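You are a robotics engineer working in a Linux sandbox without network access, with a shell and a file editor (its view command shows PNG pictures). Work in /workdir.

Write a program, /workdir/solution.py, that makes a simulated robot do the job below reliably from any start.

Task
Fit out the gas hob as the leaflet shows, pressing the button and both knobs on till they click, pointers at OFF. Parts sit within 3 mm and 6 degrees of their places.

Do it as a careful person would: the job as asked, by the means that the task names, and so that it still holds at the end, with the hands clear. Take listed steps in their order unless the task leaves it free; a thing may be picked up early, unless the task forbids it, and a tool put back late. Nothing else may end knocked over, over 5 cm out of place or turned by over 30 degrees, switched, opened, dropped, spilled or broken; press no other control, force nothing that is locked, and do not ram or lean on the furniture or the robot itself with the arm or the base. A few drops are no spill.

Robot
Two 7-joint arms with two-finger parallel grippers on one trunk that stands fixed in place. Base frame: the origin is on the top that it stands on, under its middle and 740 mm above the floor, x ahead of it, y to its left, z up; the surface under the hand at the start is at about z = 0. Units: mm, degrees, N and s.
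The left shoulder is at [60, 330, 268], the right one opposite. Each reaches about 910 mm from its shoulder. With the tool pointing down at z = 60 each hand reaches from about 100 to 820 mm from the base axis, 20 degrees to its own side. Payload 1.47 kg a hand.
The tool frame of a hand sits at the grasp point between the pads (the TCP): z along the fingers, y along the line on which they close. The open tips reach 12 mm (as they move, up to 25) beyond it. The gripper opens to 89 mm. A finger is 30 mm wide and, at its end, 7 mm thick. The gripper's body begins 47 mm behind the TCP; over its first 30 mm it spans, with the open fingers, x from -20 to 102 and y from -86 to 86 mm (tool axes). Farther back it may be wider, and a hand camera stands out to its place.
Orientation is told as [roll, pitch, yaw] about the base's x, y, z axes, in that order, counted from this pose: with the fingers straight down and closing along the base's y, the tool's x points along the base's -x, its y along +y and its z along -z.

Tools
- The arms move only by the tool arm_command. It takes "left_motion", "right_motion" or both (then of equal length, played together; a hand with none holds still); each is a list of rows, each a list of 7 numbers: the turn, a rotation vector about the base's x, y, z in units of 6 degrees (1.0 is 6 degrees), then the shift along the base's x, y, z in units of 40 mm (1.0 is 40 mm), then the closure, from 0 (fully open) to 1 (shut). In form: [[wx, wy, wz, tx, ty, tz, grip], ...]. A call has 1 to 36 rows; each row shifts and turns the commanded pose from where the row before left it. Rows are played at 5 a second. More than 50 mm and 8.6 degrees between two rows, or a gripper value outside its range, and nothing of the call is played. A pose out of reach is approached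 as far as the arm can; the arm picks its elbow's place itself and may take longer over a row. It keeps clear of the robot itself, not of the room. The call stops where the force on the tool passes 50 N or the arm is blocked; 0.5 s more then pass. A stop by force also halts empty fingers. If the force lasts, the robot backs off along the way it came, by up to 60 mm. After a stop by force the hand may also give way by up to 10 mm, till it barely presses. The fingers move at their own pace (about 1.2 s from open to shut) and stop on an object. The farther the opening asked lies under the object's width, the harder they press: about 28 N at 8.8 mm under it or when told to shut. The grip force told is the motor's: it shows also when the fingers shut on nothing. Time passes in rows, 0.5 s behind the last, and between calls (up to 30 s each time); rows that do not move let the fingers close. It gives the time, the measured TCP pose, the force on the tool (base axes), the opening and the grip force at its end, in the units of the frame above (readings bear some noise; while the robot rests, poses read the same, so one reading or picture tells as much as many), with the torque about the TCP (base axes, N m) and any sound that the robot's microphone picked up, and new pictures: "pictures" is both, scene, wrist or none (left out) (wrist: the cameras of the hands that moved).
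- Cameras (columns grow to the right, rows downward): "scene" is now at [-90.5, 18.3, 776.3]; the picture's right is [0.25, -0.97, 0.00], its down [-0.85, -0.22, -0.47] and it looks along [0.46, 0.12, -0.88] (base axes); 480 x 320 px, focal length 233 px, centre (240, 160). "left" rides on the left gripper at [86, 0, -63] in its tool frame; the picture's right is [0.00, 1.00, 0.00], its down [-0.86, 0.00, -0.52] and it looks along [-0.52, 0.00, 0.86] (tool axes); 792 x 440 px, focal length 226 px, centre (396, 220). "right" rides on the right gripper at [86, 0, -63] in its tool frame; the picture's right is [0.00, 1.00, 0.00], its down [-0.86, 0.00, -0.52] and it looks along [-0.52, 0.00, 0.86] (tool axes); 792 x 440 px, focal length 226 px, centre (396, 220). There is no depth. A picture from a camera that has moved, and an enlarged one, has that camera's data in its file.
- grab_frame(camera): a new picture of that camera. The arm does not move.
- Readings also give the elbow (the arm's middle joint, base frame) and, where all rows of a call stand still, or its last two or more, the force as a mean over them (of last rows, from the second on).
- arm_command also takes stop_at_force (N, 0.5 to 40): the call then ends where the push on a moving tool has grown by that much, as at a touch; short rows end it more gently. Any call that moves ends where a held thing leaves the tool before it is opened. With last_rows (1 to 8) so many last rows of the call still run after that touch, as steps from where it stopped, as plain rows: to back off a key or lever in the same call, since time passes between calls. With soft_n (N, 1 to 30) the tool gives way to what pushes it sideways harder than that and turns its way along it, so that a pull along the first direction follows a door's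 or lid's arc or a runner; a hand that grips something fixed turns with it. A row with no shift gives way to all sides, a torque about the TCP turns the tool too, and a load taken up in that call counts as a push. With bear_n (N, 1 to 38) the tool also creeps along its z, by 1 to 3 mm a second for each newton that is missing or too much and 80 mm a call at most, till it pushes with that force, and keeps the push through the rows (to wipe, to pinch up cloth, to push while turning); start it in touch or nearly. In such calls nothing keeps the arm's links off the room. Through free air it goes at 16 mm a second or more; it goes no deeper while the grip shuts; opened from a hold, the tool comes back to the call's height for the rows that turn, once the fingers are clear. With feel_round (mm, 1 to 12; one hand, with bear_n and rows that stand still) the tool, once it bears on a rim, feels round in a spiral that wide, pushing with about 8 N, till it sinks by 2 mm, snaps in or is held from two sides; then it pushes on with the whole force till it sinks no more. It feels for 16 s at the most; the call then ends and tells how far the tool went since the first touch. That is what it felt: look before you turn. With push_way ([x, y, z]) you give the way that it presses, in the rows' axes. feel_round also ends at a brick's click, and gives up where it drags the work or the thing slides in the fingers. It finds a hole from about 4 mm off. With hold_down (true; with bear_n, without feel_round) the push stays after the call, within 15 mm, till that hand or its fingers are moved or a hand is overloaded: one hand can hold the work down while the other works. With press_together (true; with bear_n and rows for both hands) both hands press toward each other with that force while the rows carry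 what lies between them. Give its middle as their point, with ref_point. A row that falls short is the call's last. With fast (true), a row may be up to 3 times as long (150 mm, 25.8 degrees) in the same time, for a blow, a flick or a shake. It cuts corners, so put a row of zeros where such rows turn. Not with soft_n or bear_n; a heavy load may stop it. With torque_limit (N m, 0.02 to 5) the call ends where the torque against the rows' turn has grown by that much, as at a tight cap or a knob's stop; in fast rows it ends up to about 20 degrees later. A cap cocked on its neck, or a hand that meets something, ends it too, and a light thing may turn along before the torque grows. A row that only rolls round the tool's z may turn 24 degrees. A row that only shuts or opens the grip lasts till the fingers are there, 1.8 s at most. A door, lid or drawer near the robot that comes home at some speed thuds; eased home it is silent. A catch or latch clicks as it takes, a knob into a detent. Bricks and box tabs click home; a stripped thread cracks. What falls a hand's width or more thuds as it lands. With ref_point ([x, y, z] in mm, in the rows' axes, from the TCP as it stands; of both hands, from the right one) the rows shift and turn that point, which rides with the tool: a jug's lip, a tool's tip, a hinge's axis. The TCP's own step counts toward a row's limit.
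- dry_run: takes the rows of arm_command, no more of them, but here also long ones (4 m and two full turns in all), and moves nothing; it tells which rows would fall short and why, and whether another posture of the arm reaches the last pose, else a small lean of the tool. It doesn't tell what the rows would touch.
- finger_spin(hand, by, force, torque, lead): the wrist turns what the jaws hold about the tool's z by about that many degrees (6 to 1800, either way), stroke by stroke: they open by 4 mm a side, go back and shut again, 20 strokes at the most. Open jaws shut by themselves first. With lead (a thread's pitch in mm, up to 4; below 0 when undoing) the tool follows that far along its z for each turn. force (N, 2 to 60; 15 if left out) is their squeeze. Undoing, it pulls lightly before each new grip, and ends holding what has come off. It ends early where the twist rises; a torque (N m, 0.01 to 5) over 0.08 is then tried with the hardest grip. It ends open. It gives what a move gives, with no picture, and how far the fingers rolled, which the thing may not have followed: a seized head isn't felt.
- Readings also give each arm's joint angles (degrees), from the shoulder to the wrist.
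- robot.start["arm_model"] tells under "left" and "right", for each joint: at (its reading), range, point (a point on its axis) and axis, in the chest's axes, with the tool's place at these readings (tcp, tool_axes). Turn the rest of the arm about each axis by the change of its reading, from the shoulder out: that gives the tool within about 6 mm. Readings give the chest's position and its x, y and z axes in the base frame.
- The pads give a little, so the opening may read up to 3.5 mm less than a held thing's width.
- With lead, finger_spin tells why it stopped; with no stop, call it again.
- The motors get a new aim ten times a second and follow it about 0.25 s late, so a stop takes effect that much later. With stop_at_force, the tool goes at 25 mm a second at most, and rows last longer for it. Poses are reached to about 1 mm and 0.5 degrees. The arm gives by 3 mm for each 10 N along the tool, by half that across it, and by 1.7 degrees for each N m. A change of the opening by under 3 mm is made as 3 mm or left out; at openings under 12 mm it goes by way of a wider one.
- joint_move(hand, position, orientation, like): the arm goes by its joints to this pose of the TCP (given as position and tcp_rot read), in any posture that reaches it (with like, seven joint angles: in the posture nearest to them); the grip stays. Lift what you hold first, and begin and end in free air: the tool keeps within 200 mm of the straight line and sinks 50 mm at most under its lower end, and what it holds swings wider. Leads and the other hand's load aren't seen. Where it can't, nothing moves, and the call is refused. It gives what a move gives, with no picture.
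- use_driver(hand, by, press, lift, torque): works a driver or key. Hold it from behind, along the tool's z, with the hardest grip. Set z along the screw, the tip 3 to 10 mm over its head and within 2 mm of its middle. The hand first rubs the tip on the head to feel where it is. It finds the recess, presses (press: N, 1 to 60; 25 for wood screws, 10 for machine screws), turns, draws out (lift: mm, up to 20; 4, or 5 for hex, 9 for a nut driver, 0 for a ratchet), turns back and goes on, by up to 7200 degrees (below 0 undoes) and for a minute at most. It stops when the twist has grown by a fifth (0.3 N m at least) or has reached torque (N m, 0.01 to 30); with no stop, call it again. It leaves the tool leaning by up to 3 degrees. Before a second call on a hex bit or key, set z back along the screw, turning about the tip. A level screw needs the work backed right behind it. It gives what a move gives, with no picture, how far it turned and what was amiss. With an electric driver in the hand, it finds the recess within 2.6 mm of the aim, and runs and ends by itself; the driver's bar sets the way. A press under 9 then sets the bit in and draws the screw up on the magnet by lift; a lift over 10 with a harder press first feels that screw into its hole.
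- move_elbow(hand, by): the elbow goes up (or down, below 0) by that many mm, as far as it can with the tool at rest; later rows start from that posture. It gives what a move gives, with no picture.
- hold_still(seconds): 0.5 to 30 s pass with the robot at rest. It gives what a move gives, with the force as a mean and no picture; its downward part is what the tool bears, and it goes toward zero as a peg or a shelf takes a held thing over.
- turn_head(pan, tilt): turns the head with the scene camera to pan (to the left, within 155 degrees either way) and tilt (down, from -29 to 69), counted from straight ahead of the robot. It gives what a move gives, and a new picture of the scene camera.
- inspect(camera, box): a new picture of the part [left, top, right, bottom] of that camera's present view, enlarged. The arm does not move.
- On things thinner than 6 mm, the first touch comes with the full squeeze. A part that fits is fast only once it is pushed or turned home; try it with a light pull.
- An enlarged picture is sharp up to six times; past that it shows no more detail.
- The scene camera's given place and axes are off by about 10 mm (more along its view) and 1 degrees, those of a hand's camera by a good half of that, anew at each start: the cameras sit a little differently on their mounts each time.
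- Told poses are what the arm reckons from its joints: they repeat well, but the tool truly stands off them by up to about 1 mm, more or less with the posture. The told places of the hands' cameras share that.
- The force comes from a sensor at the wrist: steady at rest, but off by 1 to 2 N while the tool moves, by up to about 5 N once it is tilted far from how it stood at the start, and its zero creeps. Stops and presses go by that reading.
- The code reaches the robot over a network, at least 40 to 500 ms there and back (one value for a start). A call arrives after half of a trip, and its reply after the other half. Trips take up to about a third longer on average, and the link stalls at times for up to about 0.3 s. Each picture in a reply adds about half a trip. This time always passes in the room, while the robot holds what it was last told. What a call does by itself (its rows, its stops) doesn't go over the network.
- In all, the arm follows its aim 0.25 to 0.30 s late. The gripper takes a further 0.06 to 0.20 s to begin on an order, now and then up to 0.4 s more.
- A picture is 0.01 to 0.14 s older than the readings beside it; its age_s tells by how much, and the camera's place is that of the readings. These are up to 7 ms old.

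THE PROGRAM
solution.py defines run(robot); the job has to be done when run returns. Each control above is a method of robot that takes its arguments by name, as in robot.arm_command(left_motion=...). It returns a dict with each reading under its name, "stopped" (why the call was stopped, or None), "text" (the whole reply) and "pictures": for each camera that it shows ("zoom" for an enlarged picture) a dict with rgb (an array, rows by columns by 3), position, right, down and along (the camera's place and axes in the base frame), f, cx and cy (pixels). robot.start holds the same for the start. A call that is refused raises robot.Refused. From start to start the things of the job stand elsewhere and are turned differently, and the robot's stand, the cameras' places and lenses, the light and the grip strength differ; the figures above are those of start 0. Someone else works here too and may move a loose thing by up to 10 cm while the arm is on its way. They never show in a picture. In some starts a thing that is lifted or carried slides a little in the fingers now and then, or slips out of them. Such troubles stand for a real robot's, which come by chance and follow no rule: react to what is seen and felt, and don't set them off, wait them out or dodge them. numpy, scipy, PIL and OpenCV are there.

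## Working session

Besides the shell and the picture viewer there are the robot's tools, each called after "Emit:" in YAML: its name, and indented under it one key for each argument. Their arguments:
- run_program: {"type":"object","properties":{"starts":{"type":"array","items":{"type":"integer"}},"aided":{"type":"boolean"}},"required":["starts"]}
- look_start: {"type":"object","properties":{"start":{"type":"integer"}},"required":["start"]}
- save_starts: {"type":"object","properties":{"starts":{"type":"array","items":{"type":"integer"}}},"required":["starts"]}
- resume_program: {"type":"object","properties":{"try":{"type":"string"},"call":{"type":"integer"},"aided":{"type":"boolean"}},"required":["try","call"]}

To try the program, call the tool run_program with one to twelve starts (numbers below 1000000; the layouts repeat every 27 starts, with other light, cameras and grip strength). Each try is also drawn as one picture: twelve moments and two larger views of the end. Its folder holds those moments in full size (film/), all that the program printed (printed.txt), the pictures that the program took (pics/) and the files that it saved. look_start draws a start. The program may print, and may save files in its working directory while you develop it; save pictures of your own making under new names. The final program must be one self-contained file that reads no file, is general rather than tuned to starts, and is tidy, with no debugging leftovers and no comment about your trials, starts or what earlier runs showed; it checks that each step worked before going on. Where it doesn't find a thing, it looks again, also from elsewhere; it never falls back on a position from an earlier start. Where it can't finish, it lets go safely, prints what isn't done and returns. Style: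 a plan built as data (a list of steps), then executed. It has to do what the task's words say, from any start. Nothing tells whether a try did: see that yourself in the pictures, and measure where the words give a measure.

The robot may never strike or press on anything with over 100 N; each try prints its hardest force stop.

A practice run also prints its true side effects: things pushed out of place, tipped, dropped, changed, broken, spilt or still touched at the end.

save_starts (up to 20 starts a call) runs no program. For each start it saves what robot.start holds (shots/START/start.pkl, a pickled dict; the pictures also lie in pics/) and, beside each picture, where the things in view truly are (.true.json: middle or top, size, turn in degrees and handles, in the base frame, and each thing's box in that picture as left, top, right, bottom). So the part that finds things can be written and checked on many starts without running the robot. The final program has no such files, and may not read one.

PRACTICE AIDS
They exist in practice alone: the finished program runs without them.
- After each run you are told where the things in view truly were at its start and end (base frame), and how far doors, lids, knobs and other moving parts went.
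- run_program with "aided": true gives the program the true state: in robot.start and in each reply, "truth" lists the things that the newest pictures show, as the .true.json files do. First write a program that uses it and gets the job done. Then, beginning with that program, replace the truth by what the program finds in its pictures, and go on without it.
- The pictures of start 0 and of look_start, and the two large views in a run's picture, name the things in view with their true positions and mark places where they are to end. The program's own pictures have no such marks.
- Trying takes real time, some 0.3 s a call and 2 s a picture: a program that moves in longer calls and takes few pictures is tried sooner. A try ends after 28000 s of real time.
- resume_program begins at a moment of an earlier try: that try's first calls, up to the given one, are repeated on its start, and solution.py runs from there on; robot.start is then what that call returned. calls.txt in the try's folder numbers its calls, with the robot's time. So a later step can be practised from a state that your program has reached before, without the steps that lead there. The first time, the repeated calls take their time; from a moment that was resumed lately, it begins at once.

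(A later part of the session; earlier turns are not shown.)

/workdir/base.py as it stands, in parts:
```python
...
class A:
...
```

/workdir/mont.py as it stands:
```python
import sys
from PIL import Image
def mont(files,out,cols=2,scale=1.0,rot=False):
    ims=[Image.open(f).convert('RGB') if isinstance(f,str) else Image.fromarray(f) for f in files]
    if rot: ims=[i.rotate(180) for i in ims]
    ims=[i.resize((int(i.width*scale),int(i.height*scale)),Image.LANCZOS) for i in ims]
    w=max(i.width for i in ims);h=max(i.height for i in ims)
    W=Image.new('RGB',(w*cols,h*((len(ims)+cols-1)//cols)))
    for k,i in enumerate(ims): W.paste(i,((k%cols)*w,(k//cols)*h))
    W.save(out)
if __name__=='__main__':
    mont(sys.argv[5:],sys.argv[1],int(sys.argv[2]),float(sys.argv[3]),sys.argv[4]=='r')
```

Emit:
run_program:
  starts: [0]

```text
start 0: the program ran to its end; ended at 20 s after 20 calls; force stops 0; side effects: none; picture: runs/005_start0/film.png
truly, at the start (base frame, mm): gas hob middle [306.0, 206.0, 33.0], turned -89.0 degrees; large burner crown middle [173.0, 491.0, 10.0], turned -77.0 degrees; large burner cap middle [315.0, 646.0, 8.0], turned 74.0 degrees; pan support middle [492.0, 572.0, 24.0], turned 42.0 degrees; small burner crown middle [127.0, -104.0, 10.0], turned 141.0 degrees; small burner cap middle [113.0, -200.0, 8.0], turned -56.0 degrees; pan support middle [399.0, -222.0, 24.0], turned 4.0 degrees; hob knob middle [393.0, -72.0, 12.0], turned 6.0 degrees; spark button middle [234.0, -216.0, 9.0], turned 167.0 degrees; gas hob leaflet middle [661.0, 216.0, 133.0], turned -90.0 degrees
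truly, at the end (base frame, mm): gas hob middle [306.0, 206.0, 33.0], turned -89.0 degrees; large burner crown middle [173.0, 491.0, 10.0], turned -77.0 degrees; large burner cap middle [315.0, 646.0, 8.0], turned 74.0 degrees; pan support middle [492.0, 572.0, 24.0], turned 42.0 degrees; small burner crown middle [127.0, -104.0, 10.0], turned 141.0 degrees; small burner cap middle [113.0, -200.0, 8.0], turned -56.0 degrees; pan support middle [399.0, -222.0, 24.0], turned 4.0 degrees; hob knob middle [393.0, -72.0, 12.0], turned 6.0 degrees; spark button middle [234.0, -216.0, 9.0], turned 167.0 degrees; gas hob leaflet middle [661.0, 216.0, 133.0], turned -90.0 degrees
go left [400 450 330] -> [399.8, 450.7, 329.8] [-0.2, 0.1, 0.0] None [-0.2, -0.1, 0.0] 88.7
go right [340  10 200] -> [339.2, 9.8, 199.2] [0.0, 0.0, 0.0] None [0.0, -0.1, 0.6] 88.7
go right [340  10 110] -> [340.4, 10.2, 110.9] [0.0, 0.0, -0.1] None [-0.6, -0.1, 0.3] 88.7
[337, 156, 454, 221] 6.77 times; it has an f, cx and cy of its own
[348, 241, 442, 294] 8.30 times; it has an f, cx and cy of its own
go right [270  10 110] -> [270.2, 9.8, 109.2] [0.0, -0.1, -0.1] None [-0.3, -0.1, 0.2] 88.7
[336, 149, 456, 216] 6.57 times; it has an f, cx and cy of its own
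go right [390  10 110] -> [390.8, 10.1, 110.3] [-0.1, 0.1, 0.2] None [-0.4, 0.3, 0.2] 88.7
[324, 55, 468, 136] 5.43 times; it has an f, cx and cy of its own
go right [390  70 110] -> [388.8, 70.4, 110.3] [-0.2, 0.0, 0.1] None [0.2, 0.1, 0.2] 88.7
[342, 186, 448, 245] 7.46 times; it has an f, cx and cy of its own
go right [320 150 110] -> [319.9, 149.9, 110.1] [0.3, 0.0, 0.0] None [-0.4, -0.3, -0.2] 88.7
[272, 150, 518, 286] 3.22 times; it has an f, cx and cy of its own
go right [320 150 200] -> [320.3, 149.3, 199.3] [0.0, 0.2, 0.0] None [-0.1, 0.3, -0.1] 88.7
go right [ 400 -100  300] -> [400.8, -100.0, 301.4] [0.1, -0.3, 0.1] None [-0.4, 0.1, 0.2] 88.7
go right [ 450 -100  100] -> [442.4, -99.1, 126.9] [-0.1, -0.3, 77.1] None [-0.3, 0.0, -0.1] 88.7
go right [310 -70 100] -> [309.9, -70.5, 100.6] [-0.2, 0.3, 90.1] None [0.2, 0.2, -0.1] 88.7
[330, 282, 461, 354] 6.05 times; it has an f, cx and cy of its own
[325, 356, 466, 435] 5.57 times; it has an f, cx and cy of its own
{'stopped': None, 'text': 'right hand would fall short: row 2, 3, 4 (row 2: joint 2, 7 at its end (1 is at the shoulder); short by 2.0 mm and 75.0 degrees; no clear posture reaches the last pose from here)', 'right hand would fall short': 'row 2, 3, 4 (row 2: joint 2, 7 at its end (1 is at the shoulder); short by 2.0 mm and 75.0 degrees; no clear posture reaches the last pose from here)', 'pictures': {}}
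```

```bash
cd /workdir; z=(runs/005_start0/pics/*zoom.png); python3 mont.py v/b.png 2 0.9 r ${z[@]}
```

```text
(no output)
```

View /workdir/v/b.png

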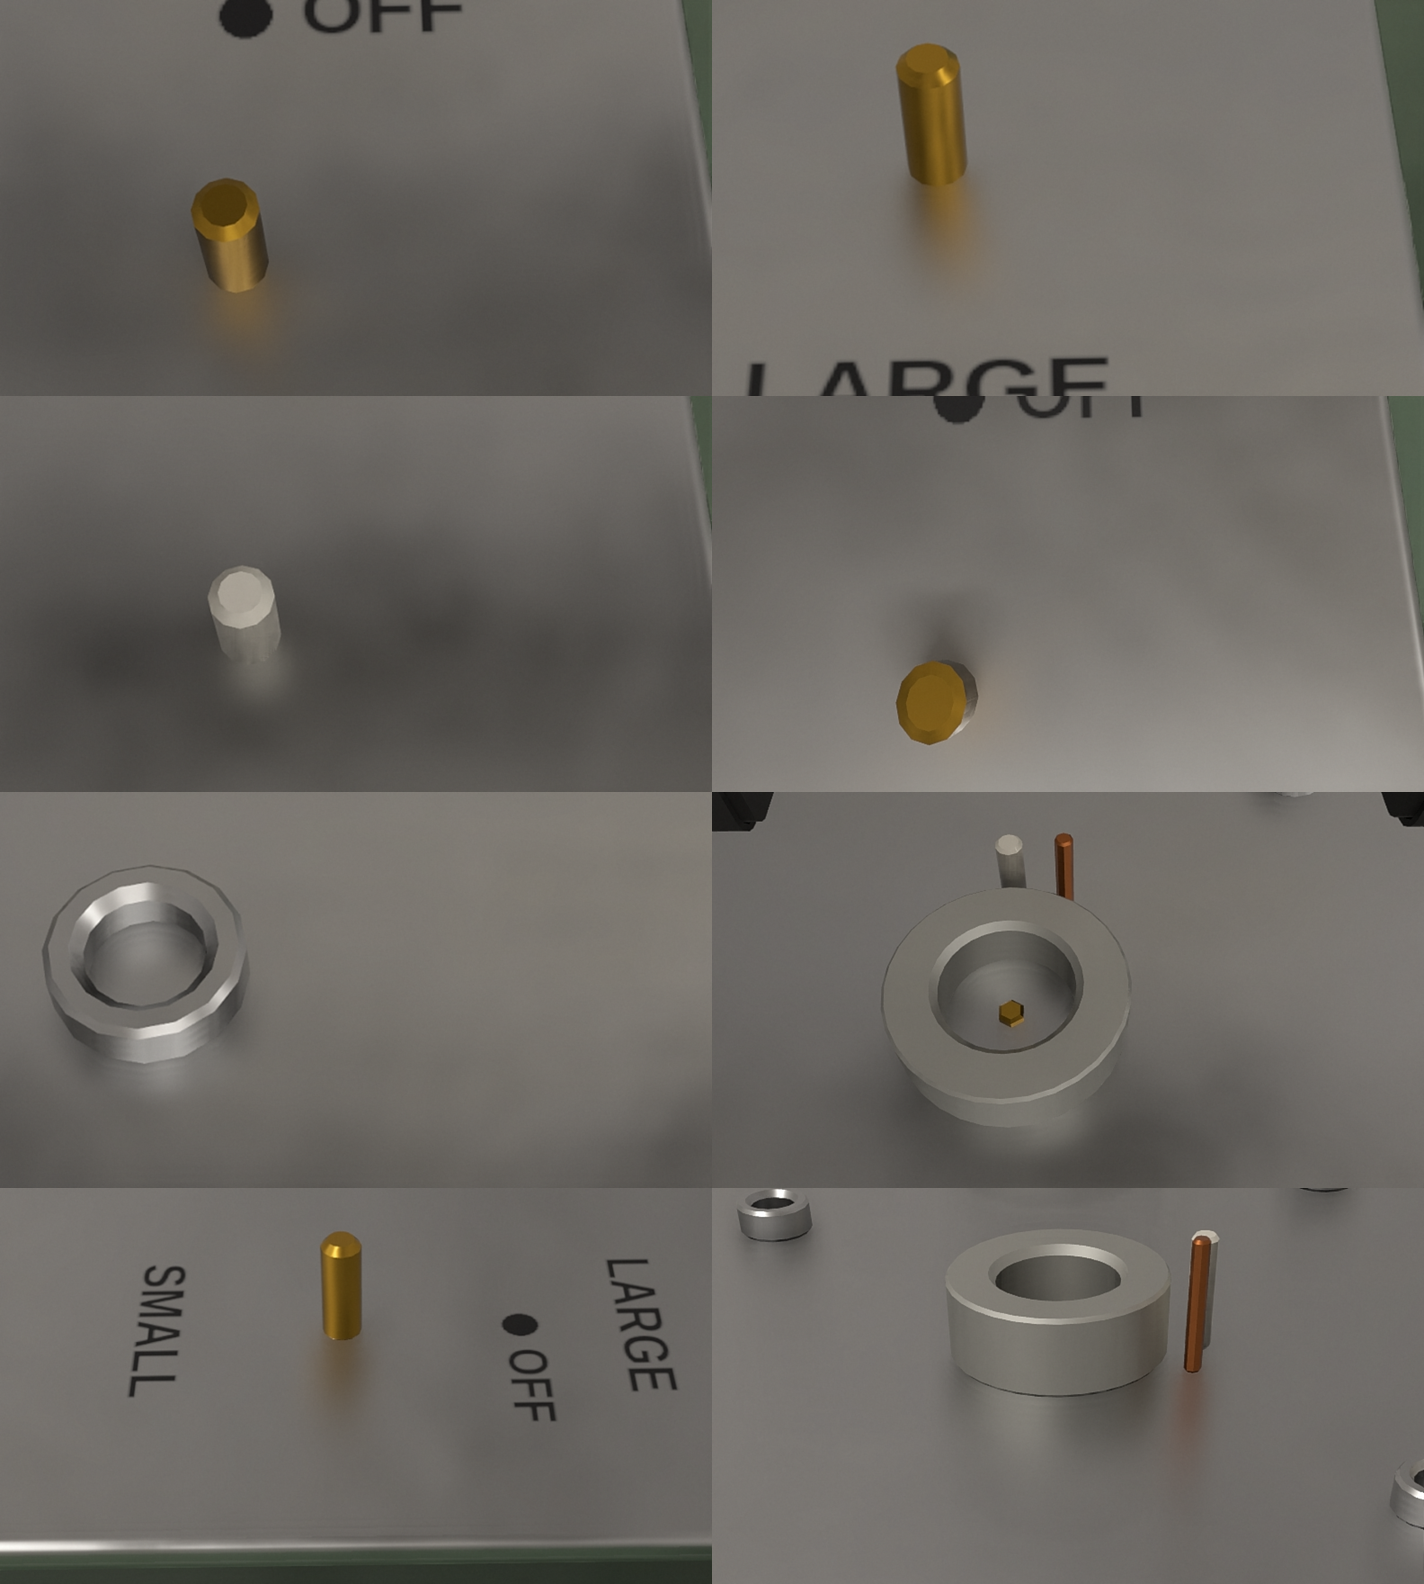

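```bash
cd /workdir; cat > k1.py <<'EOF'
import pickle,numpy as np
from scipy.spatial.transform import Rotation as Rot
np.set_printoptions(precision=2,suppress=True,linewidth=150)
for s in [0,5]:
  d=pickle.load(open(f'shots/{s}/start.pkl','rb'))
  for h in ['left','right']:
    m=d['arm_model'][h]
    P=np.array(m['point']);A=np.array(m['axis']);A/=np.linalg.norm(A,axis=1)[:,None]
    dq=-np.array(m['at'])
    R=np.eye(3);t=np.zeros(3)
    print(s,h,m['at'])
    for i in range(7):
        print('  ',R@P[i]+t,R@A[i])
        Ri=Rot.from_rotvec(A[i]*dq[i],degrees=True).as_matrix()
        t=R@(P[i]-Ri@P[i])+t;R=R@Ri
    print('  tcp',R@np.array(m['tcp'])+t,(R@np.array(m['tool_axes']).T).T.round(2).tolist())
for s in range(27):
  d=pickle.load(open(f'shots/{s}/start.pkl','rb'))
  print(s,d['left_joint angles'],d['right_joint angles'],d['left_tcp_rot'],d['right_tcp_rot'])
EOF
python3 k1.py
```

```text
0 left [39.43, -40.22, -22.75, 130.61, -14.46, 87.46, -157.64]
   [ 60. 330.   0.] [ 0.  0. -1.]
   [ 60. 330.   0.] [-0.  1.  0.]
   [ 60.05 330.05 293.05] [-0. -0. -1.]
   [112.48 330.05 293.03] [ 0.  1. -0.]
   [ 34.96 330.04 635.6 ] [ 0. -0. -1.]
   [ 34.96 330.04 635.6 ] [-0.  1. -0.]
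   [-41.02 330.03 732.55] [-0. -0. -1.]
  tcp [-41.01 329.93 882.35] [[-1.0, 0.0, 0.0], [-0.0, -1.0, 0.0], [0.0, 0.0, 1.0]]
0 right [35.57, -10.2, 3.93, 111.61, 0.72, 78.57, -140.66]
   [  60. -330.    0.] [0. 0. 1.]
   [  60. -330.    0.] [-0.  1.  0.]
   [  60.   -330.01  293.03] [ 0. -0.  1.]
   [ 112.47 -330.    293.06] [-0.  1.  0.]
   [  35.01 -329.99  635.67] [-0.  0.  1.]
   [  35.01 -329.99  635.67] [-0.  1.  0.]
   [ -40.96 -330.06  732.66] [-0. -0.  1.]
  tcp [ -40.96 -330.15  882.46] [[-1.0, -0.0, -0.0], [0.0, -1.0, -0.0], [-0.0, -0.0, 1.0]]
5 left [-89.14, -15.22, 0.31, 120.02, 0.11, 75.21, 91.14]
   [ 60. 330.   0.] [ 0.  0. -1.]
   [ 60. 330.   0.] [-0.  1.  0.]
   [ 60.03 330.05 293.07] [ 0.  0. -1.]
   [112.46 329.99 293.  ] [-0.  1. -0.]
   [ 34.89 330.06 635.52] [ 0. -0. -1.]
   [ 34.89 330.06 635.52] [-0.  1. -0.]
   [-41.14 330.   732.51] [ 0. -0. -1.]
  tcp [-41.21 329.99 882.31] [[-1.0, -0.0, -0.0], [0.0, -1.0, 0.0], [-0.0, 0.0, 1.0]]
5 right [42.95, 19.16, 4.27, 83.08, -1.44, 77.73, -132.63]
   [  60. -330.    0.] [0. 0. 1.]
   [  60. -330.    0.] [-0.  1.  0.]
   [  59.98 -330.03  293.03] [ 0. -0.  1.]
   [ 112.5  -329.98  293.01] [-0.  1. -0.]
   [  35.02 -329.96  635.52] [0. 0. 1.]
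   [  35.02 -329.96  635.52] [ 0.  1. -0.]
   [ -40.98 -330.01  732.43] [0. 0. 1.]
  tcp [ -40.94 -330.08  882.23] [[-1.0, 0.0, 0.0], [-0.0, -1.0, 0.0], [0.0, 0.0, 1.0]]
0 [39.4, -40.2, -22.7, 130.6, -14.5, 87.5, -157.6] [35.6, -10.2, 3.9, 111.6, 0.7, 78.6, -140.7] [0.0, 0.0, 0.0] [0.0, 0.0, -0.1]
1 [31.9, -32.0, -15.6, 127.8, -8.2, 83.3, -160.4] [36.0, -9.2, 4.1, 117.5, 0.7, 71.7, -140.3] [0.0, 0.0, 0.0] [-0.1, 0.0, 0.1]
2 [42.8, -30.8, -27.8, 129.7, -14.0, 78.5, -158.5] [10.5, 5.7, 17.6, 104.6, -1.9, 69.9, -151.3] [-0.1, 0.0, 0.2] [0.0, 0.0, 0.0]
3 [23.9, -2.1, 7.7, 113.9, 0.3, 68.2, -148.4] [88.8, -39.3, -55.2, 120.6, -31.4, 85.2, -136.4] [0.0, 0.0, 0.1] [0.0, 0.0, 0.0]
4 [-66.1, -23.3, 33.5, 127.9, 13.3, 72.4, 141.1] [46.3, 6.7, 4.5, 98.8, -0.6, 74.6, -129.1] [0.0, 0.0, 0.0] [-0.1, 0.0, 0.0]
5 [-89.1, -15.2, 0.3, 120.0, 0.1, 75.2, 91.1] [43.0, 19.2, 4.3, 83.1, -1.4, 77.7, -132.6] [0.0, 0.0, 0.0] [0.1, -0.1, -0.1]
6 [-67.1, -22.4, 35.8, 120.8, 13.2, 78.1, 143.8] [34.0, 11.6, 8.3, 94.6, -1.7, 73.9, -137.3] [-0.1, 0.0, 0.0] [0.0, 0.0, 0.0]
7 [40.5, 18.4, 5.9, 92.4, -2.0, 69.3, -133.2] [-62.9, -23.6, 28.3, 124.0, 11.2, 77.3, 141.0] [0.1, 0.0, 0.0] [0.0, 0.0, 0.0]
8 [-84.4, -15.2, -3.9, 114.6, -1.0, 80.6, 92.1] [39.7, 14.9, 4.3, 79.8, -1.1, 85.5, -136.1] [0.0, 0.0, 0.0] [0.0, 0.0, 0.0]
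9 [-58.5, -22.7, 25.2, 124.2, 9.7, 76.7, 142.7] [40.7, 17.4, 5.4, 87.4, -1.7, 75.3, -133.7] [0.1, 0.0, 0.0] [0.0, 0.0, 0.0]
10 [-87.8, -14.7, -0.8, 110.1, -0.3, 84.6, 91.4] [46.2, 7.8, 5.6, 95.5, -0.8, 76.7, -128.2] [0.0, 0.0, 0.0] [0.0, 0.0, 0.1]
11 [-45.7, -24.9, 9.6, 118.2, 4.0, 86.3, 142.6] [34.0, 11.1, 7.9, 85.0, -1.6, 84.1, -138.1] [0.1, 0.0, -0.2] [0.0, 0.0, 0.0]
12 [-90.8, -15.1, 1.7, 122.6, 0.5, 72.5, 90.8] [33.5, 18.5, 9.0, 87.2, -2.9, 74.5, -137.1] [0.0, 0.0, 0.0] [0.0, 0.0, -0.1]
13 [78.6, -50.5, -40.4, 121.3, -30.5, 99.9, -135.6] [28.9, 5.8, 9.2, 91.1, -0.9, 83.1, -141.8] [0.0, 0.0, 0.0] [0.0, 0.0, 0.0]
14 [-86.3, -15.2, -2.1, 114.2, -0.6, 81.0, 91.7] [31.6, 10.5, 10.2, 95.7, -1.9, 74.1, -137.9] [0.0, 0.0, 0.1] [-0.1, 0.0, 0.0]
15 [-42.4, -26.3, 29.1, 130.3, 13.0, 73.5, 160.3] [29.3, 9.3, 11.9, 89.6, -1.9, 81.2, -138.8] [0.0, 0.0, 0.0] [0.1, 0.0, 0.1]
16 [-67.5, -23.9, 32.5, 119.5, 12.7, 81.2, 140.8] [45.7, 5.7, 4.2, 90.3, -0.4, 83.8, -130.0] [0.0, 0.0, 0.0] [0.1, -0.1, 0.0]
17 [-61.1, -18.2, 26.7, 123.3, 8.4, 73.2, 142.0] [42.6, 3.8, 5.9, 91.1, -0.4, 85.1, -131.4] [0.0, 0.0, 0.0] [0.0, 0.0, 0.0]
18 [-69.6, -14.8, -1.7, 110.5, -0.4, 84.3, 108.8] [33.2, 10.6, 8.4, 86.9, -1.5, 82.7, -138.3] [0.0, 0.0, 0.0] [0.0, 0.1, 0.0]
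19 [-60.9, -23.8, 20.8, 116.2, 8.2, 86.3, 137.7] [47.4, 8.0, 4.2, 89.9, -0.6, 82.2, -128.4] [0.0, 0.0, 0.0] [0.0, 0.0, 0.1]
20 [-55.2, -22.2, 31.7, 113.4, 11.5, 85.8, 153.6] [30.2, 20.0, 12.6, 85.4, -4.4, 75.1, -136.8] [0.0, -0.1, -0.1] [0.0, 0.0, 0.0]
21 [41.2, 2.6, 6.8, 103.8, -0.3, 73.8, -131.9] [-60.0, -27.3, 30.7, 128.6, 14.0, 75.9, 144.3] [0.1, 0.1, -0.1] [0.0, 0.1, 0.0]
22 [-68.7, -22.8, 37.9, 129.0, 14.7, 70.0, 141.8] [25.8, 4.4, 11.3, 92.5, -0.9, 83.1, -142.8] [0.0, 0.0, -0.1] [0.0, 0.0, 0.0]
23 [-42.6, -21.6, 10.4, 123.4, 3.9, 77.9, 146.2] [33.3, 10.5, 8.2, 85.6, -1.5, 84.0, -138.5] [0.0, 0.0, 0.0] [0.0, 0.0, 0.1]
24 [-51.8, -28.4, 29.1, 128.2, 13.6, 77.2, 151.0] [43.7, 5.0, 6.0, 100.2, -0.5, 74.9, -130.1] [0.2, -0.2, -0.3] [0.0, 0.1, 0.0]
25 [-54.5, -24.6, 14.5, 119.2, 6.0, 84.6, 138.2] [33.5, 11.7, 9.2, 91.5, -2.0, 76.9, -137.2] [0.1, -0.1, 0.0] [0.0, -0.1, 0.1]
26 [-53.0, -23.8, 14.0, 117.0, 5.6, 86.1, 139.5] [31.4, 11.3, 10.5, 98.4, -2.2, 70.6, -137.5] [0.0, 0.0, 0.0] [-0.1, 0.0, 0.0]
```

Emit:
save_starts:
  starts: [27,31,54,1003]

```text
shots/27: start.pkl, pics/000_scene.true.json, pics/000_right.true.json, pics/000_left.true.json
shots/31: start.pkl, pics/000_scene.true.json, pics/000_right.true.json, pics/000_left.true.json
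shots/54: start.pkl, pics/000_scene.true.json, pics/000_right.true.json, pics/000_left.true.json
shots/1003: start.pkl, pics/000_scene.true.json, pics/000_right.true.json, pics/000_left.true.json
```

```bash
cd /workdir; python3 -c "
import json,pickle,glob
for s in [0,27,54,4,31,1003]:
    th={}
    for c in ['scene','left','right']:
        for t in json.load(open(f'shots/{s}/pics/000_{c}.true.json'))['things']:
            th[(t['name'],tuple(t['centre']))]=t
    d=pickle.load(open(f'shots/{s}/start.pkl','rb'))
    print('START',s,d['left_position'],d['right_position'],d['head pan, tilt'],d['pictures']['scene']['f'], d['pictures']['left']['f'])
    print('   ','; '.join(f\"{k[0]} {[int(x) for x in k[1]]} {int(t['yaw'])}\" for k,t in th.items()))
"
cat > top.py <<'EOF'
import pickle,numpy as np,cv2
from mont import mont
def top(pic,z=0,res=5,x=(-500,1300),y=(-1100,1300)):
    xs=np.arange(x[1],x[0],-res);ys=np.arange(y[1],y[0],-res)
    X,Y=np.meshgrid(xs,ys,indexing='ij')
    d=np.stack([X,Y,0*X+z],-1)-pic['position']
    w=d@pic['along']
    u=pic['cx']+pic['f']*(d@pic['right'])/w;v=pic['cy']+pic['f']*(d@pic['down'])/w
    u[w<=0]=-1
    return cv2.remap(pic['rgb'],u.astype('f4')-.5,v.astype('f4')-.5,cv2.INTER_LINEAR)
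if __name__=='__main__':
  ims=[]
  for s in [0,4,5,6,7,10,11,21,26]:
    d=pickle.load(open(f'shots/{s}/start.pkl','rb'))
    im=top(d['pictures']['scene'])
    for yy in (330,-330): cv2.circle(im,((1300-yy)//5,(1300-60)//5),144,(255,255,0),1);cv2.circle(im,((1300-yy)//5,(1300-60)//5),13,(255,0,0),1)
    cv2.putText(im,str(s),(5,20),0,.7,(255,255,0))
    ims.append(im)
  mont(ims,'v/a.png',3)
EOF
python3 top.py
```

```text
START 0 [352.5, 299.7, 335.6] [387.5, -55.9, 327.2] [14.7, 61.7] 232.9 225.9
    gas hob [306, 206, 33] -89; large burner crown [173, 491, 10] -77; large burner cap [315, 646, 8] 74; pan support [492, 572, 24] 42; small burner crown [127, -104, 10] 141; small burner cap [113, -200, 8] -56; pan support [399, -222, 24] 4; hob knob [393, -72, 12] 6; spark button [234, -216, 9] 167; gas hob leaflet [661, 216, 133] -90
START 27 [342.2, 311.5, 362.5] [498.8, -62.7, 342.7] [13.8, 61.5] 224.5 225.9
    gas hob [306, 206, 33] -89; large burner crown [173, 491, 10] -77; large burner cap [315, 646, 8] 74; pan support [492, 572, 24] 42; small burner crown [127, -104, 10] 141; small burner cap [113, -200, 8] -56; pan support [399, -222, 24] 4; hob knob [149, 568, 12] -68; hob knob [393, -72, 12] 6; spark button [234, -216, 9] 167; gas hob leaflet [661, 216, 133] -90
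START 54 [401.9, 407.3, 267.8] [387.0, -59.7, 330.0] [20.7, 62.6] 232.3 225.9
    gas hob [306, 206, 33] -89; large burner cap [315, 646, 8] 74; pan support [492, 572, 24] 42; small burner crown [127, -104, 10] 141; small burner cap [113, -200, 8] -56; pan support [399, -222, 24] 4; hob knob [393, -72, 12] 6; spark button [234, -216, 9] 167; gas hob leaflet [661, 216, 133] -90
START 4 [398.1, 501.9, 275.6] [386.1, 65.3, 289.1] [21.6, 60.3] 200.2 225.9
    gas hob [385, 406, 33] -129; large burner crown [430, 737, 10] 108; large burner cap [548, 644, 8] 140; pan support [825, 486, 24] -115; small burner crown [105, 203, 10] 154; small burner cap [356, 70, 8] -89; pan support [290, -97, 24] 106; hob knob [326, 625, 12] -37; hob knob [167, 81, 12] 154; spark button [49, 94, 9] 2; gas hob leaflet [662, 196, 133] -130
START 31 [389.3, 508.7, 352.7] [387.2, 57.0, 308.6] [16.9, 62.0] 239.8 225.9
    gas hob [385, 406, 33] -129; large burner crown [430, 737, 10] 108; large burner cap [548, 644, 8] 140; pan support [825, 486, 24] -115; small burner crown [105, 203, 10] 154; small burner cap [356, 70, 8] -89; pan support [290, -97, 24] 106; hob knob [326, 625, 12] -37; hob knob [167, 81, 12] 154; spark button [49, 94, 9] 2; gas hob leaflet [662, 196, 133] -130
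START 1003 [431.2, 468.9, 337.7] [390.0, 37.0, 356.1] [19.3, 61.0] 244.5 225.9
    gas hob [385, 406, 33] -129; large burner crown [430, 737, 10] 108; large burner cap [548, 644, 8] 140; pan support [825, 486, 24] -115; small burner crown [105, 203, 10] 154; small burner cap [356, 70, 8] -89; pan support [290, -97, 24] 106; hob knob [326, 625, 12] -37; hob knob [167, 81, 12] 154; spark button [49, 94, 9] 2; gas hob leaflet [662, 196, 133] -130
```

View /workdir/v/a.png

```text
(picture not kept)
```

```bash
cd /workdir; cat > kin.py <<'EOF'
import numpy as np, math
from scipy.spatial.transform import Rotation as Rot
DOWN=np.diag([-1.,1,-1])
def rot_of(rpy): return Rot.from_euler('xyz',rpy,degrees=True).as_matrix()@DOWN
def rpy_of(R): return Rot.from_matrix(R@DOWN).as_euler('xyz',degrees=True)
def skew(a): return np.array([[0,-a[2],a[1]],[a[2],0,-a[0]],[-a[1],a[0],0]])
class Chain:
    def __init__(s,start,h):
        m=start['arm_model'][h]
        s.at=np.array(m['at']);s.lo,s.hi=np.array(m['range']).T
        o=np.array(start['chest position'])
        s.P=np.array(m['point'])+o;A=np.array(m['axis']);s.A=A/np.linalg.norm(A,axis=1)[:,None]
        s.K=np.array([skew(a) for a in s.A]);s.K2=s.K@s.K
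        s.tcp=np.array(m['tcp'])+o;s.Rt=Rot.from_matrix(np.array(m['tool_axes']).T).as_matrix()
    def fk(s,q):
        d=np.radians(np.array(q)-s.at);R=np.eye(3);t=np.zeros(3);P=[];A=[]
        for i in range(7):
            P.append(R@s.P[i]+t);A.append(R@s.A[i])
            Ri=np.eye(3)+math.sin(d[i])*s.K[i]+(1-math.cos(d[i]))*s.K2[i]
            t=R@(s.P[i]-Ri@s.P[i])+t;R=R@Ri
        return R@s.tcp+t,R@s.Rt,np.array(P),np.array(A)
EOF
cat kin.py > solution.py; cat >> solution.py <<'EOF'
def run(robot):
    C={h:Chain(robot.start,h) for h in ('left','right')}
    def jm(h,q):
        p,R,_,_=C[h].fk(q)
        try:
            r=robot.joint_move(hand=h,position=p.tolist(),orientation=rpy_of(R).tolist(),like=list(q))
            print('jm',h,q,np.round(p,1),'->',r[h+'_position'],r[h+'_joint angles'],r['time_s'],r['stopped'], np.round(C[h].fk(r[h+'_joint angles'])[0]-r[h+'_position'],1))
            return r
        except robot.Refused as e: print('refused',h,q,np.round(p),e)
    def rows(h,rs,**k):
        r=robot.arm_command(**{h+'_motion':rs},**k)
        print('rows',r[h+'_position'],r[h+'_tcp_rot'],r[h+'_joint angles'],r['time_s'],r['stopped'])
    r=jm('right',[10,-10,0,110,0,80,-140]); print(r['text'][:300])
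    jm('right',[10,-10,0,110,0,80,0])
    rows('right',[[0]*7]*5)
    rows('right',[[0,0,0,0,0,-1,0]]*5)
    rows('right',[[0,0,0,0,0,1,0]]*5)
    jm('right',[10,-10,0,110,0,80,140])
    jm('right',[10,-10,0,110,0,80,-140])
    jm('right',[10,-10,30,110,40,80,-140])
    rows('right',[[0]*7]*5)
    rows('right',[[0,0,0,0,0,-.5,0]]*5)
    rows('right',[[0,0,0,0,0,.5,0]]*5)
    jm('right',[10,-10,0,110,170,-80,0])
    jm('right',[10,-10,0,110,90,0,0])
    jm('right',[10,-10,0,110,170,-80,0])
    rows('right',[[0,0,0,0,0,-1,0]]*5)
    rows('right',[[0,0,0,0,0,1,0]]*5)
    jm('right',[10,-10,0,110,0,80,0])
    jm('right',[-70,-10,0,110,0,80,0])
    jm('right',[-70,-30,0,70,0,80,0])
    jm('left',[-70,-30,0,110,0,100,-100])
    robot.turn_head(pan=75,tilt=55)
    robot.turn_head(pan=-75,tilt=55)
    jm('right',[60,-10,0,110,0,80,0])
    robot.grab_frame(camera='right')
    jm('right',[60,-10,0,110,0,80,170])
    robot.grab_frame(camera='right')
    jm('right',[60,-10,0,110,0,40,170])
    robot.grab_frame(camera='right')
    jm('right',[90,-10,0,110,0,40,170])
    robot.grab_frame(camera='right')
EOF
```

```text
(no output)
```

Emit:
run_program:
  starts: [0]

```text
start 0: the program ran to its end; ended at 69 s after 30 calls; force stops 0; side effects: none; picture: runs/007_start0/film.png
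truly, at the start (base frame, mm): gas hob middle [306.0, 206.0, 33.0], turned -89.0 degrees; large burner crown middle [173.0, 491.0, 10.0], turned -77.0 degrees; large burner cap middle [315.0, 646.0, 8.0], turned 74.0 degrees; pan support middle [492.0, 572.0, 24.0], turned 42.0 degrees; small burner crown middle [127.0, -104.0, 10.0], turned 141.0 degrees; small burner cap middle [113.0, -200.0, 8.0], turned -56.0 degrees; pan support middle [399.0, -222.0, 24.0], turned 4.0 degrees; hob knob middle [393.0, -72.0, 12.0], turned 6.0 degrees; spark button middle [234.0, -216.0, 9.0], turned 167.0 degrees; gas hob leaflet middle [661.0, 216.0, 133.0], turned -90.0 degrees
truly, at the end (base frame, mm): gas hob middle [306.0, 206.0, 33.0], turned -89.0 degrees; large burner crown middle [173.0, 491.0, 10.0], turned -77.0 degrees; large burner cap middle [315.0, 646.0, 8.0], turned 74.0 degrees; pan support middle [492.0, 572.0, 24.0], turned 42.0 degrees; small burner crown middle [127.0, -104.0, 10.0], turned 141.0 degrees; small burner cap middle [113.0, -200.0, 8.0], turned -56.0 degrees; pan support middle [399.0, -222.0, 24.0], turned 4.0 degrees; hob knob middle [149.0, 568.0, 12.0], turned -68.0 degrees; hob knob middle [393.0, -72.0, 12.0], turned 6.0 degrees; spark button middle [234.0, -216.0, 9.0], turned 167.0 degrees
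4 -0.1]
jm right [10, -10, 0, 110, 0, 80, -140] [ 481.2 -255.9  335.7] -> [481.3, -256.2, 335.2] [14.3, -9.9, -4.0, 109.9, -0.6, 80.1, -139.6] 21.7 None [ 0.1 -0.2  0.2]
jm right [10, -10, 30, 110, 40, 80, -140] [298.6  71.  365.3] -> [298.7, 71.1, 365.4] [9.9, -10.0, 30.3, 109.9, 39.6, 80.0, -139.8] 23.4 None [-0.6 -0.1 -0.5]
rows [298.8, 71.0, 365.3] [25.5, 23.4, -2.6] [9.9, -10.1, 30.2, 110.0, 39.8, 79.9, -139.9] 25.1 None
rows [298.5, 71.3, 265.7] [25.5, 23.5, -2.5] [11.7, -7.1, 31.6, 122.8, 41.9, 66.1, -147.5] 26.9 None
rows [298.7, 70.9, 365.6] [25.4, 23.4, -2.7] [11.3, -10.0, 29.0, 110.0, 39.5, 79.8, -139.7] 28.6 None
jm right [10, -10, 0, 110, 170, -80, 0] [ 339.8 -325.8  339.5] -> [339.7, -326.0, 340.1] [8.9, -10.0, 0.8, 109.9, 170.2, -80.1, -0.4] 32.7 None [-0.1 -0.3 -0. ]
jm right [10, -10, 0, 110, 90, 0, 0] [ 658.8 -301.6  539.5] -> [659.3, -301.7, 539.3] [9.4, -9.9, 0.5, 109.9, 90.5, 0.2, -0.4] 35.2 None [-0.   0.3 -0.4]
jm right [10, -10, 0, 110, 170, -80, 0] [ 339.8 -325.8  339.5] -> [339.6, -325.9, 339.8] [11.4, -10.0, -1.2, 110.0, 169.8, -80.1, 0.2] 37.8 None [ 0.  -0.  -0.2]
rows [339.8, -325.6, 139.4] [-9.8, 0.3, 11.8] [11.8, -0.5, 0.2, 134.3, 166.6, -47.3, 9.5] 39.5 None
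rows [339.5, -326.0, 340.3] [-9.8, 0.1, 11.8] [11.7, -10.1, -1.4, 110.0, 169.8, -80.1, 0.2] 41.4 None
jm right [10, -10, 0, 110, 0, 80, 0] [ 481.1 -256.   335.7] -> [480.8, -256.5, 335.5] [6.6, -10.1, 2.9, 110.1, 0.6, 79.9, -0.5] 45.8 None [ 0.4 -0.5  0.2]
jm right [-70, -10, 0, 110, 0, 80, 0] [ 206.2 -732.   335.7] -> [205.6, -731.9, 336.0] [-67.0, -10.1, -2.6, 110.1, -0.6, 79.9, 0.5] 48.4 None [ 0.9  0.1 -0.2]
jm right [-70, -30, 0, 70, 0, 80, 0] [ 166.5 -622.9  802.7] -> [166.5, -622.2, 803.6] [-70.8, -29.9, 0.2, 69.7, 0.6, 80.1, -0.2] 50.1 None [-0.2 -0.3  0.2]
jm left [-70, -30, 0, 110, 0, 100, -100] [162.2 610.5 437.1] -> [161.6, 610.7, 436.9] [-66.1, -30.1, -2.7, 110.0, -1.1, 100.1, -98.5] 53.1 None [-0.3 -0.4  0.3]
jm right [60, -10, 0, 110, 0, 80, 0] [273.8  40.1 335.7] -> [273.5, 40.5, 335.4] [57.3, -9.8, 2.4, 109.8, 0.5, 80.3, -0.6] 61.6 None [ 0.2 -0.6 -0.2]
jm right [60, -10, 0, 110, 0, 80, 170] [273.7  40.2 335.7] -> [273.6, 40.3, 335.4] [56.7, -10.1, 3.1, 110.2, 0.4, 79.8, 169.6] 66.1 None [-0.2  0.  -0.3]
jm right [60, -10, 0, 110, 0, 40, 170] [344.1 162.2 442.3] -> [344.5, 162.4, 442.6] [55.0, -10.0, 4.6, 109.9, 1.7, 40.1, 168.6] 68.1 None [-1.   0.2 -0. ]
refused right [90, -10, 0, 110, 0, 40, 170] [ 60. 238. 442.] it found no way there; nothing moved
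```

```bash
cd /workdir; head -c 2200 runs/007_start0/printed.txt; ls runs/007_start0/pics; p=runs/007_start0/pics; python3 mont.py v/b.png 2 0.9 n $(ls $p/*_scene.png | tail -2) $(ls $p/*_right.png | tail -4)
```

```text
jm right [10, -10, 0, 110, 0, 80, -140] [ 481.2 -255.9  335.7] -> [480.8, -254.0, 335.8] [10.8, -9.9, -0.5, 109.8, -0.1, 80.2, -139.8] 2.1 None [ 0.1 -0.1  0.4]
time_s: 2.1
left_position: [352.4, 299.8, 335.5]
left_tcp_rot: [0.0, 0.0, 0.0]
left_wrist_force: [0.2, -0.1, 0.0]
left_wrist_torque: [0.01, 0.02, 0.0]
left_grip_width: 88.7
left_grasp_force: 0.1
left_joint angles: [39.4, -40.2, -22.8, 130.6, -14.5, 87.4, -157.6]
left_elbow: [-45.1, 442.0, 523.0]
rig
jm right [10, -10, 0, 110, 0, 80, 0] [ 481.1 -256.   335.7] -> [481.1, -256.0, 335.5] [5.6, -10.0, 3.9, 110.0, 0.8, 80.0, -0.8] 6.6 None [ 0.1 -0.1  0. ]
rows [481.1, -255.9, 335.5] [-0.2, 0.0, -170.0] [5.6, -10.0, 3.9, 110.0, 0.8, 80.0, -0.8] 8.3 None
rows [480.5, -256.2, 135.0] [-0.1, -0.1, -170.0] [5.6, -0.5, 4.3, 134.1, 0.3, 46.6, -0.3] 10.0 None
rows [480.4, -256.0, 335.7] [-0.2, 0.1, -170.0] [5.5, -10.3, 4.0, 110.3, 0.9, 79.9, -0.8] 11.7 None
jm right [10, -10, 0, 110, 0, 80, 140] [ 481.1 -255.9  335.7] -> [481.1, -255.4, 335.8] [6.1, -10.1, 3.6, 110.1, 0.5, 79.9, 139.6] 15.4 None [-0.1 -0.4 -0.1]
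jm right [10, -10, 0, 110, 0, 80, -140] [ 481.2 -255.9  335.7] -> [481.3, -256.2, 335.2] [14.3, -9.9, -4.0, 109.9, -0.6, 80.1, -139.6] 21.7 None [ 0.1 -0.2  0.2]
jm right [10, -10, 30, 110, 40, 80, -140] [298.6  71.  365.3] -> [298.7, 71.1, 365.4] [9.9, -10.0, 30.3, 109.9, 39.6, 80.0, -139.8] 23.4 None [-0.6 -0.1 -0.5]
rows [298.8, 71.0, 365.3] [25.5, 23.4, -2.6] [9.9, -10.1, 30.2, 110.0, 39.8, 79.9, -139.9] 25.1 None
rows [298.5, 71.3, 265.7] [25.5, 23.5, -2.5] [11.7, -7.1, 31.6, 122.8, 41.9, 66.1, -147.5] 26.9 None
rows [298.7, 70.9, 365.6] [25.4, 23.4, -2.7] [11.3, -10.0, 29.0, 110.0, 39.5, 79.8, -139.7] 28.6 None
jm right [10, -10, 0, 110, 170, -80, 0] [ 339.8 -325.8  339.5] -> [339.7, -326.0, 340.1] [8.9, -10.0, 0.8, 109.9, 170.2, -80.1, -0.4] 32.7 None [-0.1 -0.3 -0. ]
jm right [10, -10, 0, 110, 90, 0, 0] [ 658.8 -301.6  539.5] -> [659.3, -301.7, 539.3] [9.4, -9.9, 0.5, 109.9, 90.5, 0.2, -0.4] 35.2 None [-0.   0.3 -0.4]
jm right [10, -10, 0, 110, 170, -80, 0] [ 339.8 -325.8  339.5] -> [339.6, -325.9, 339.8] [11.4, -10.0, -1.2, 110.0, 169.8, -80.1, 0.2] 37.8 None [ 0.  -0.  -0.2]
rows [339.8, -325.6, 139.000_left.json
000_left.png
000_right.json
000_right.png
000_scene.json
000_scene.png
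029_scene.json
029_scene.png
030_scene.json
030_scene.png
032_right.json
032_right.png
035_right.json
035_right.png
037_right.json
037_right.png
039_right.json
039_right.png
```

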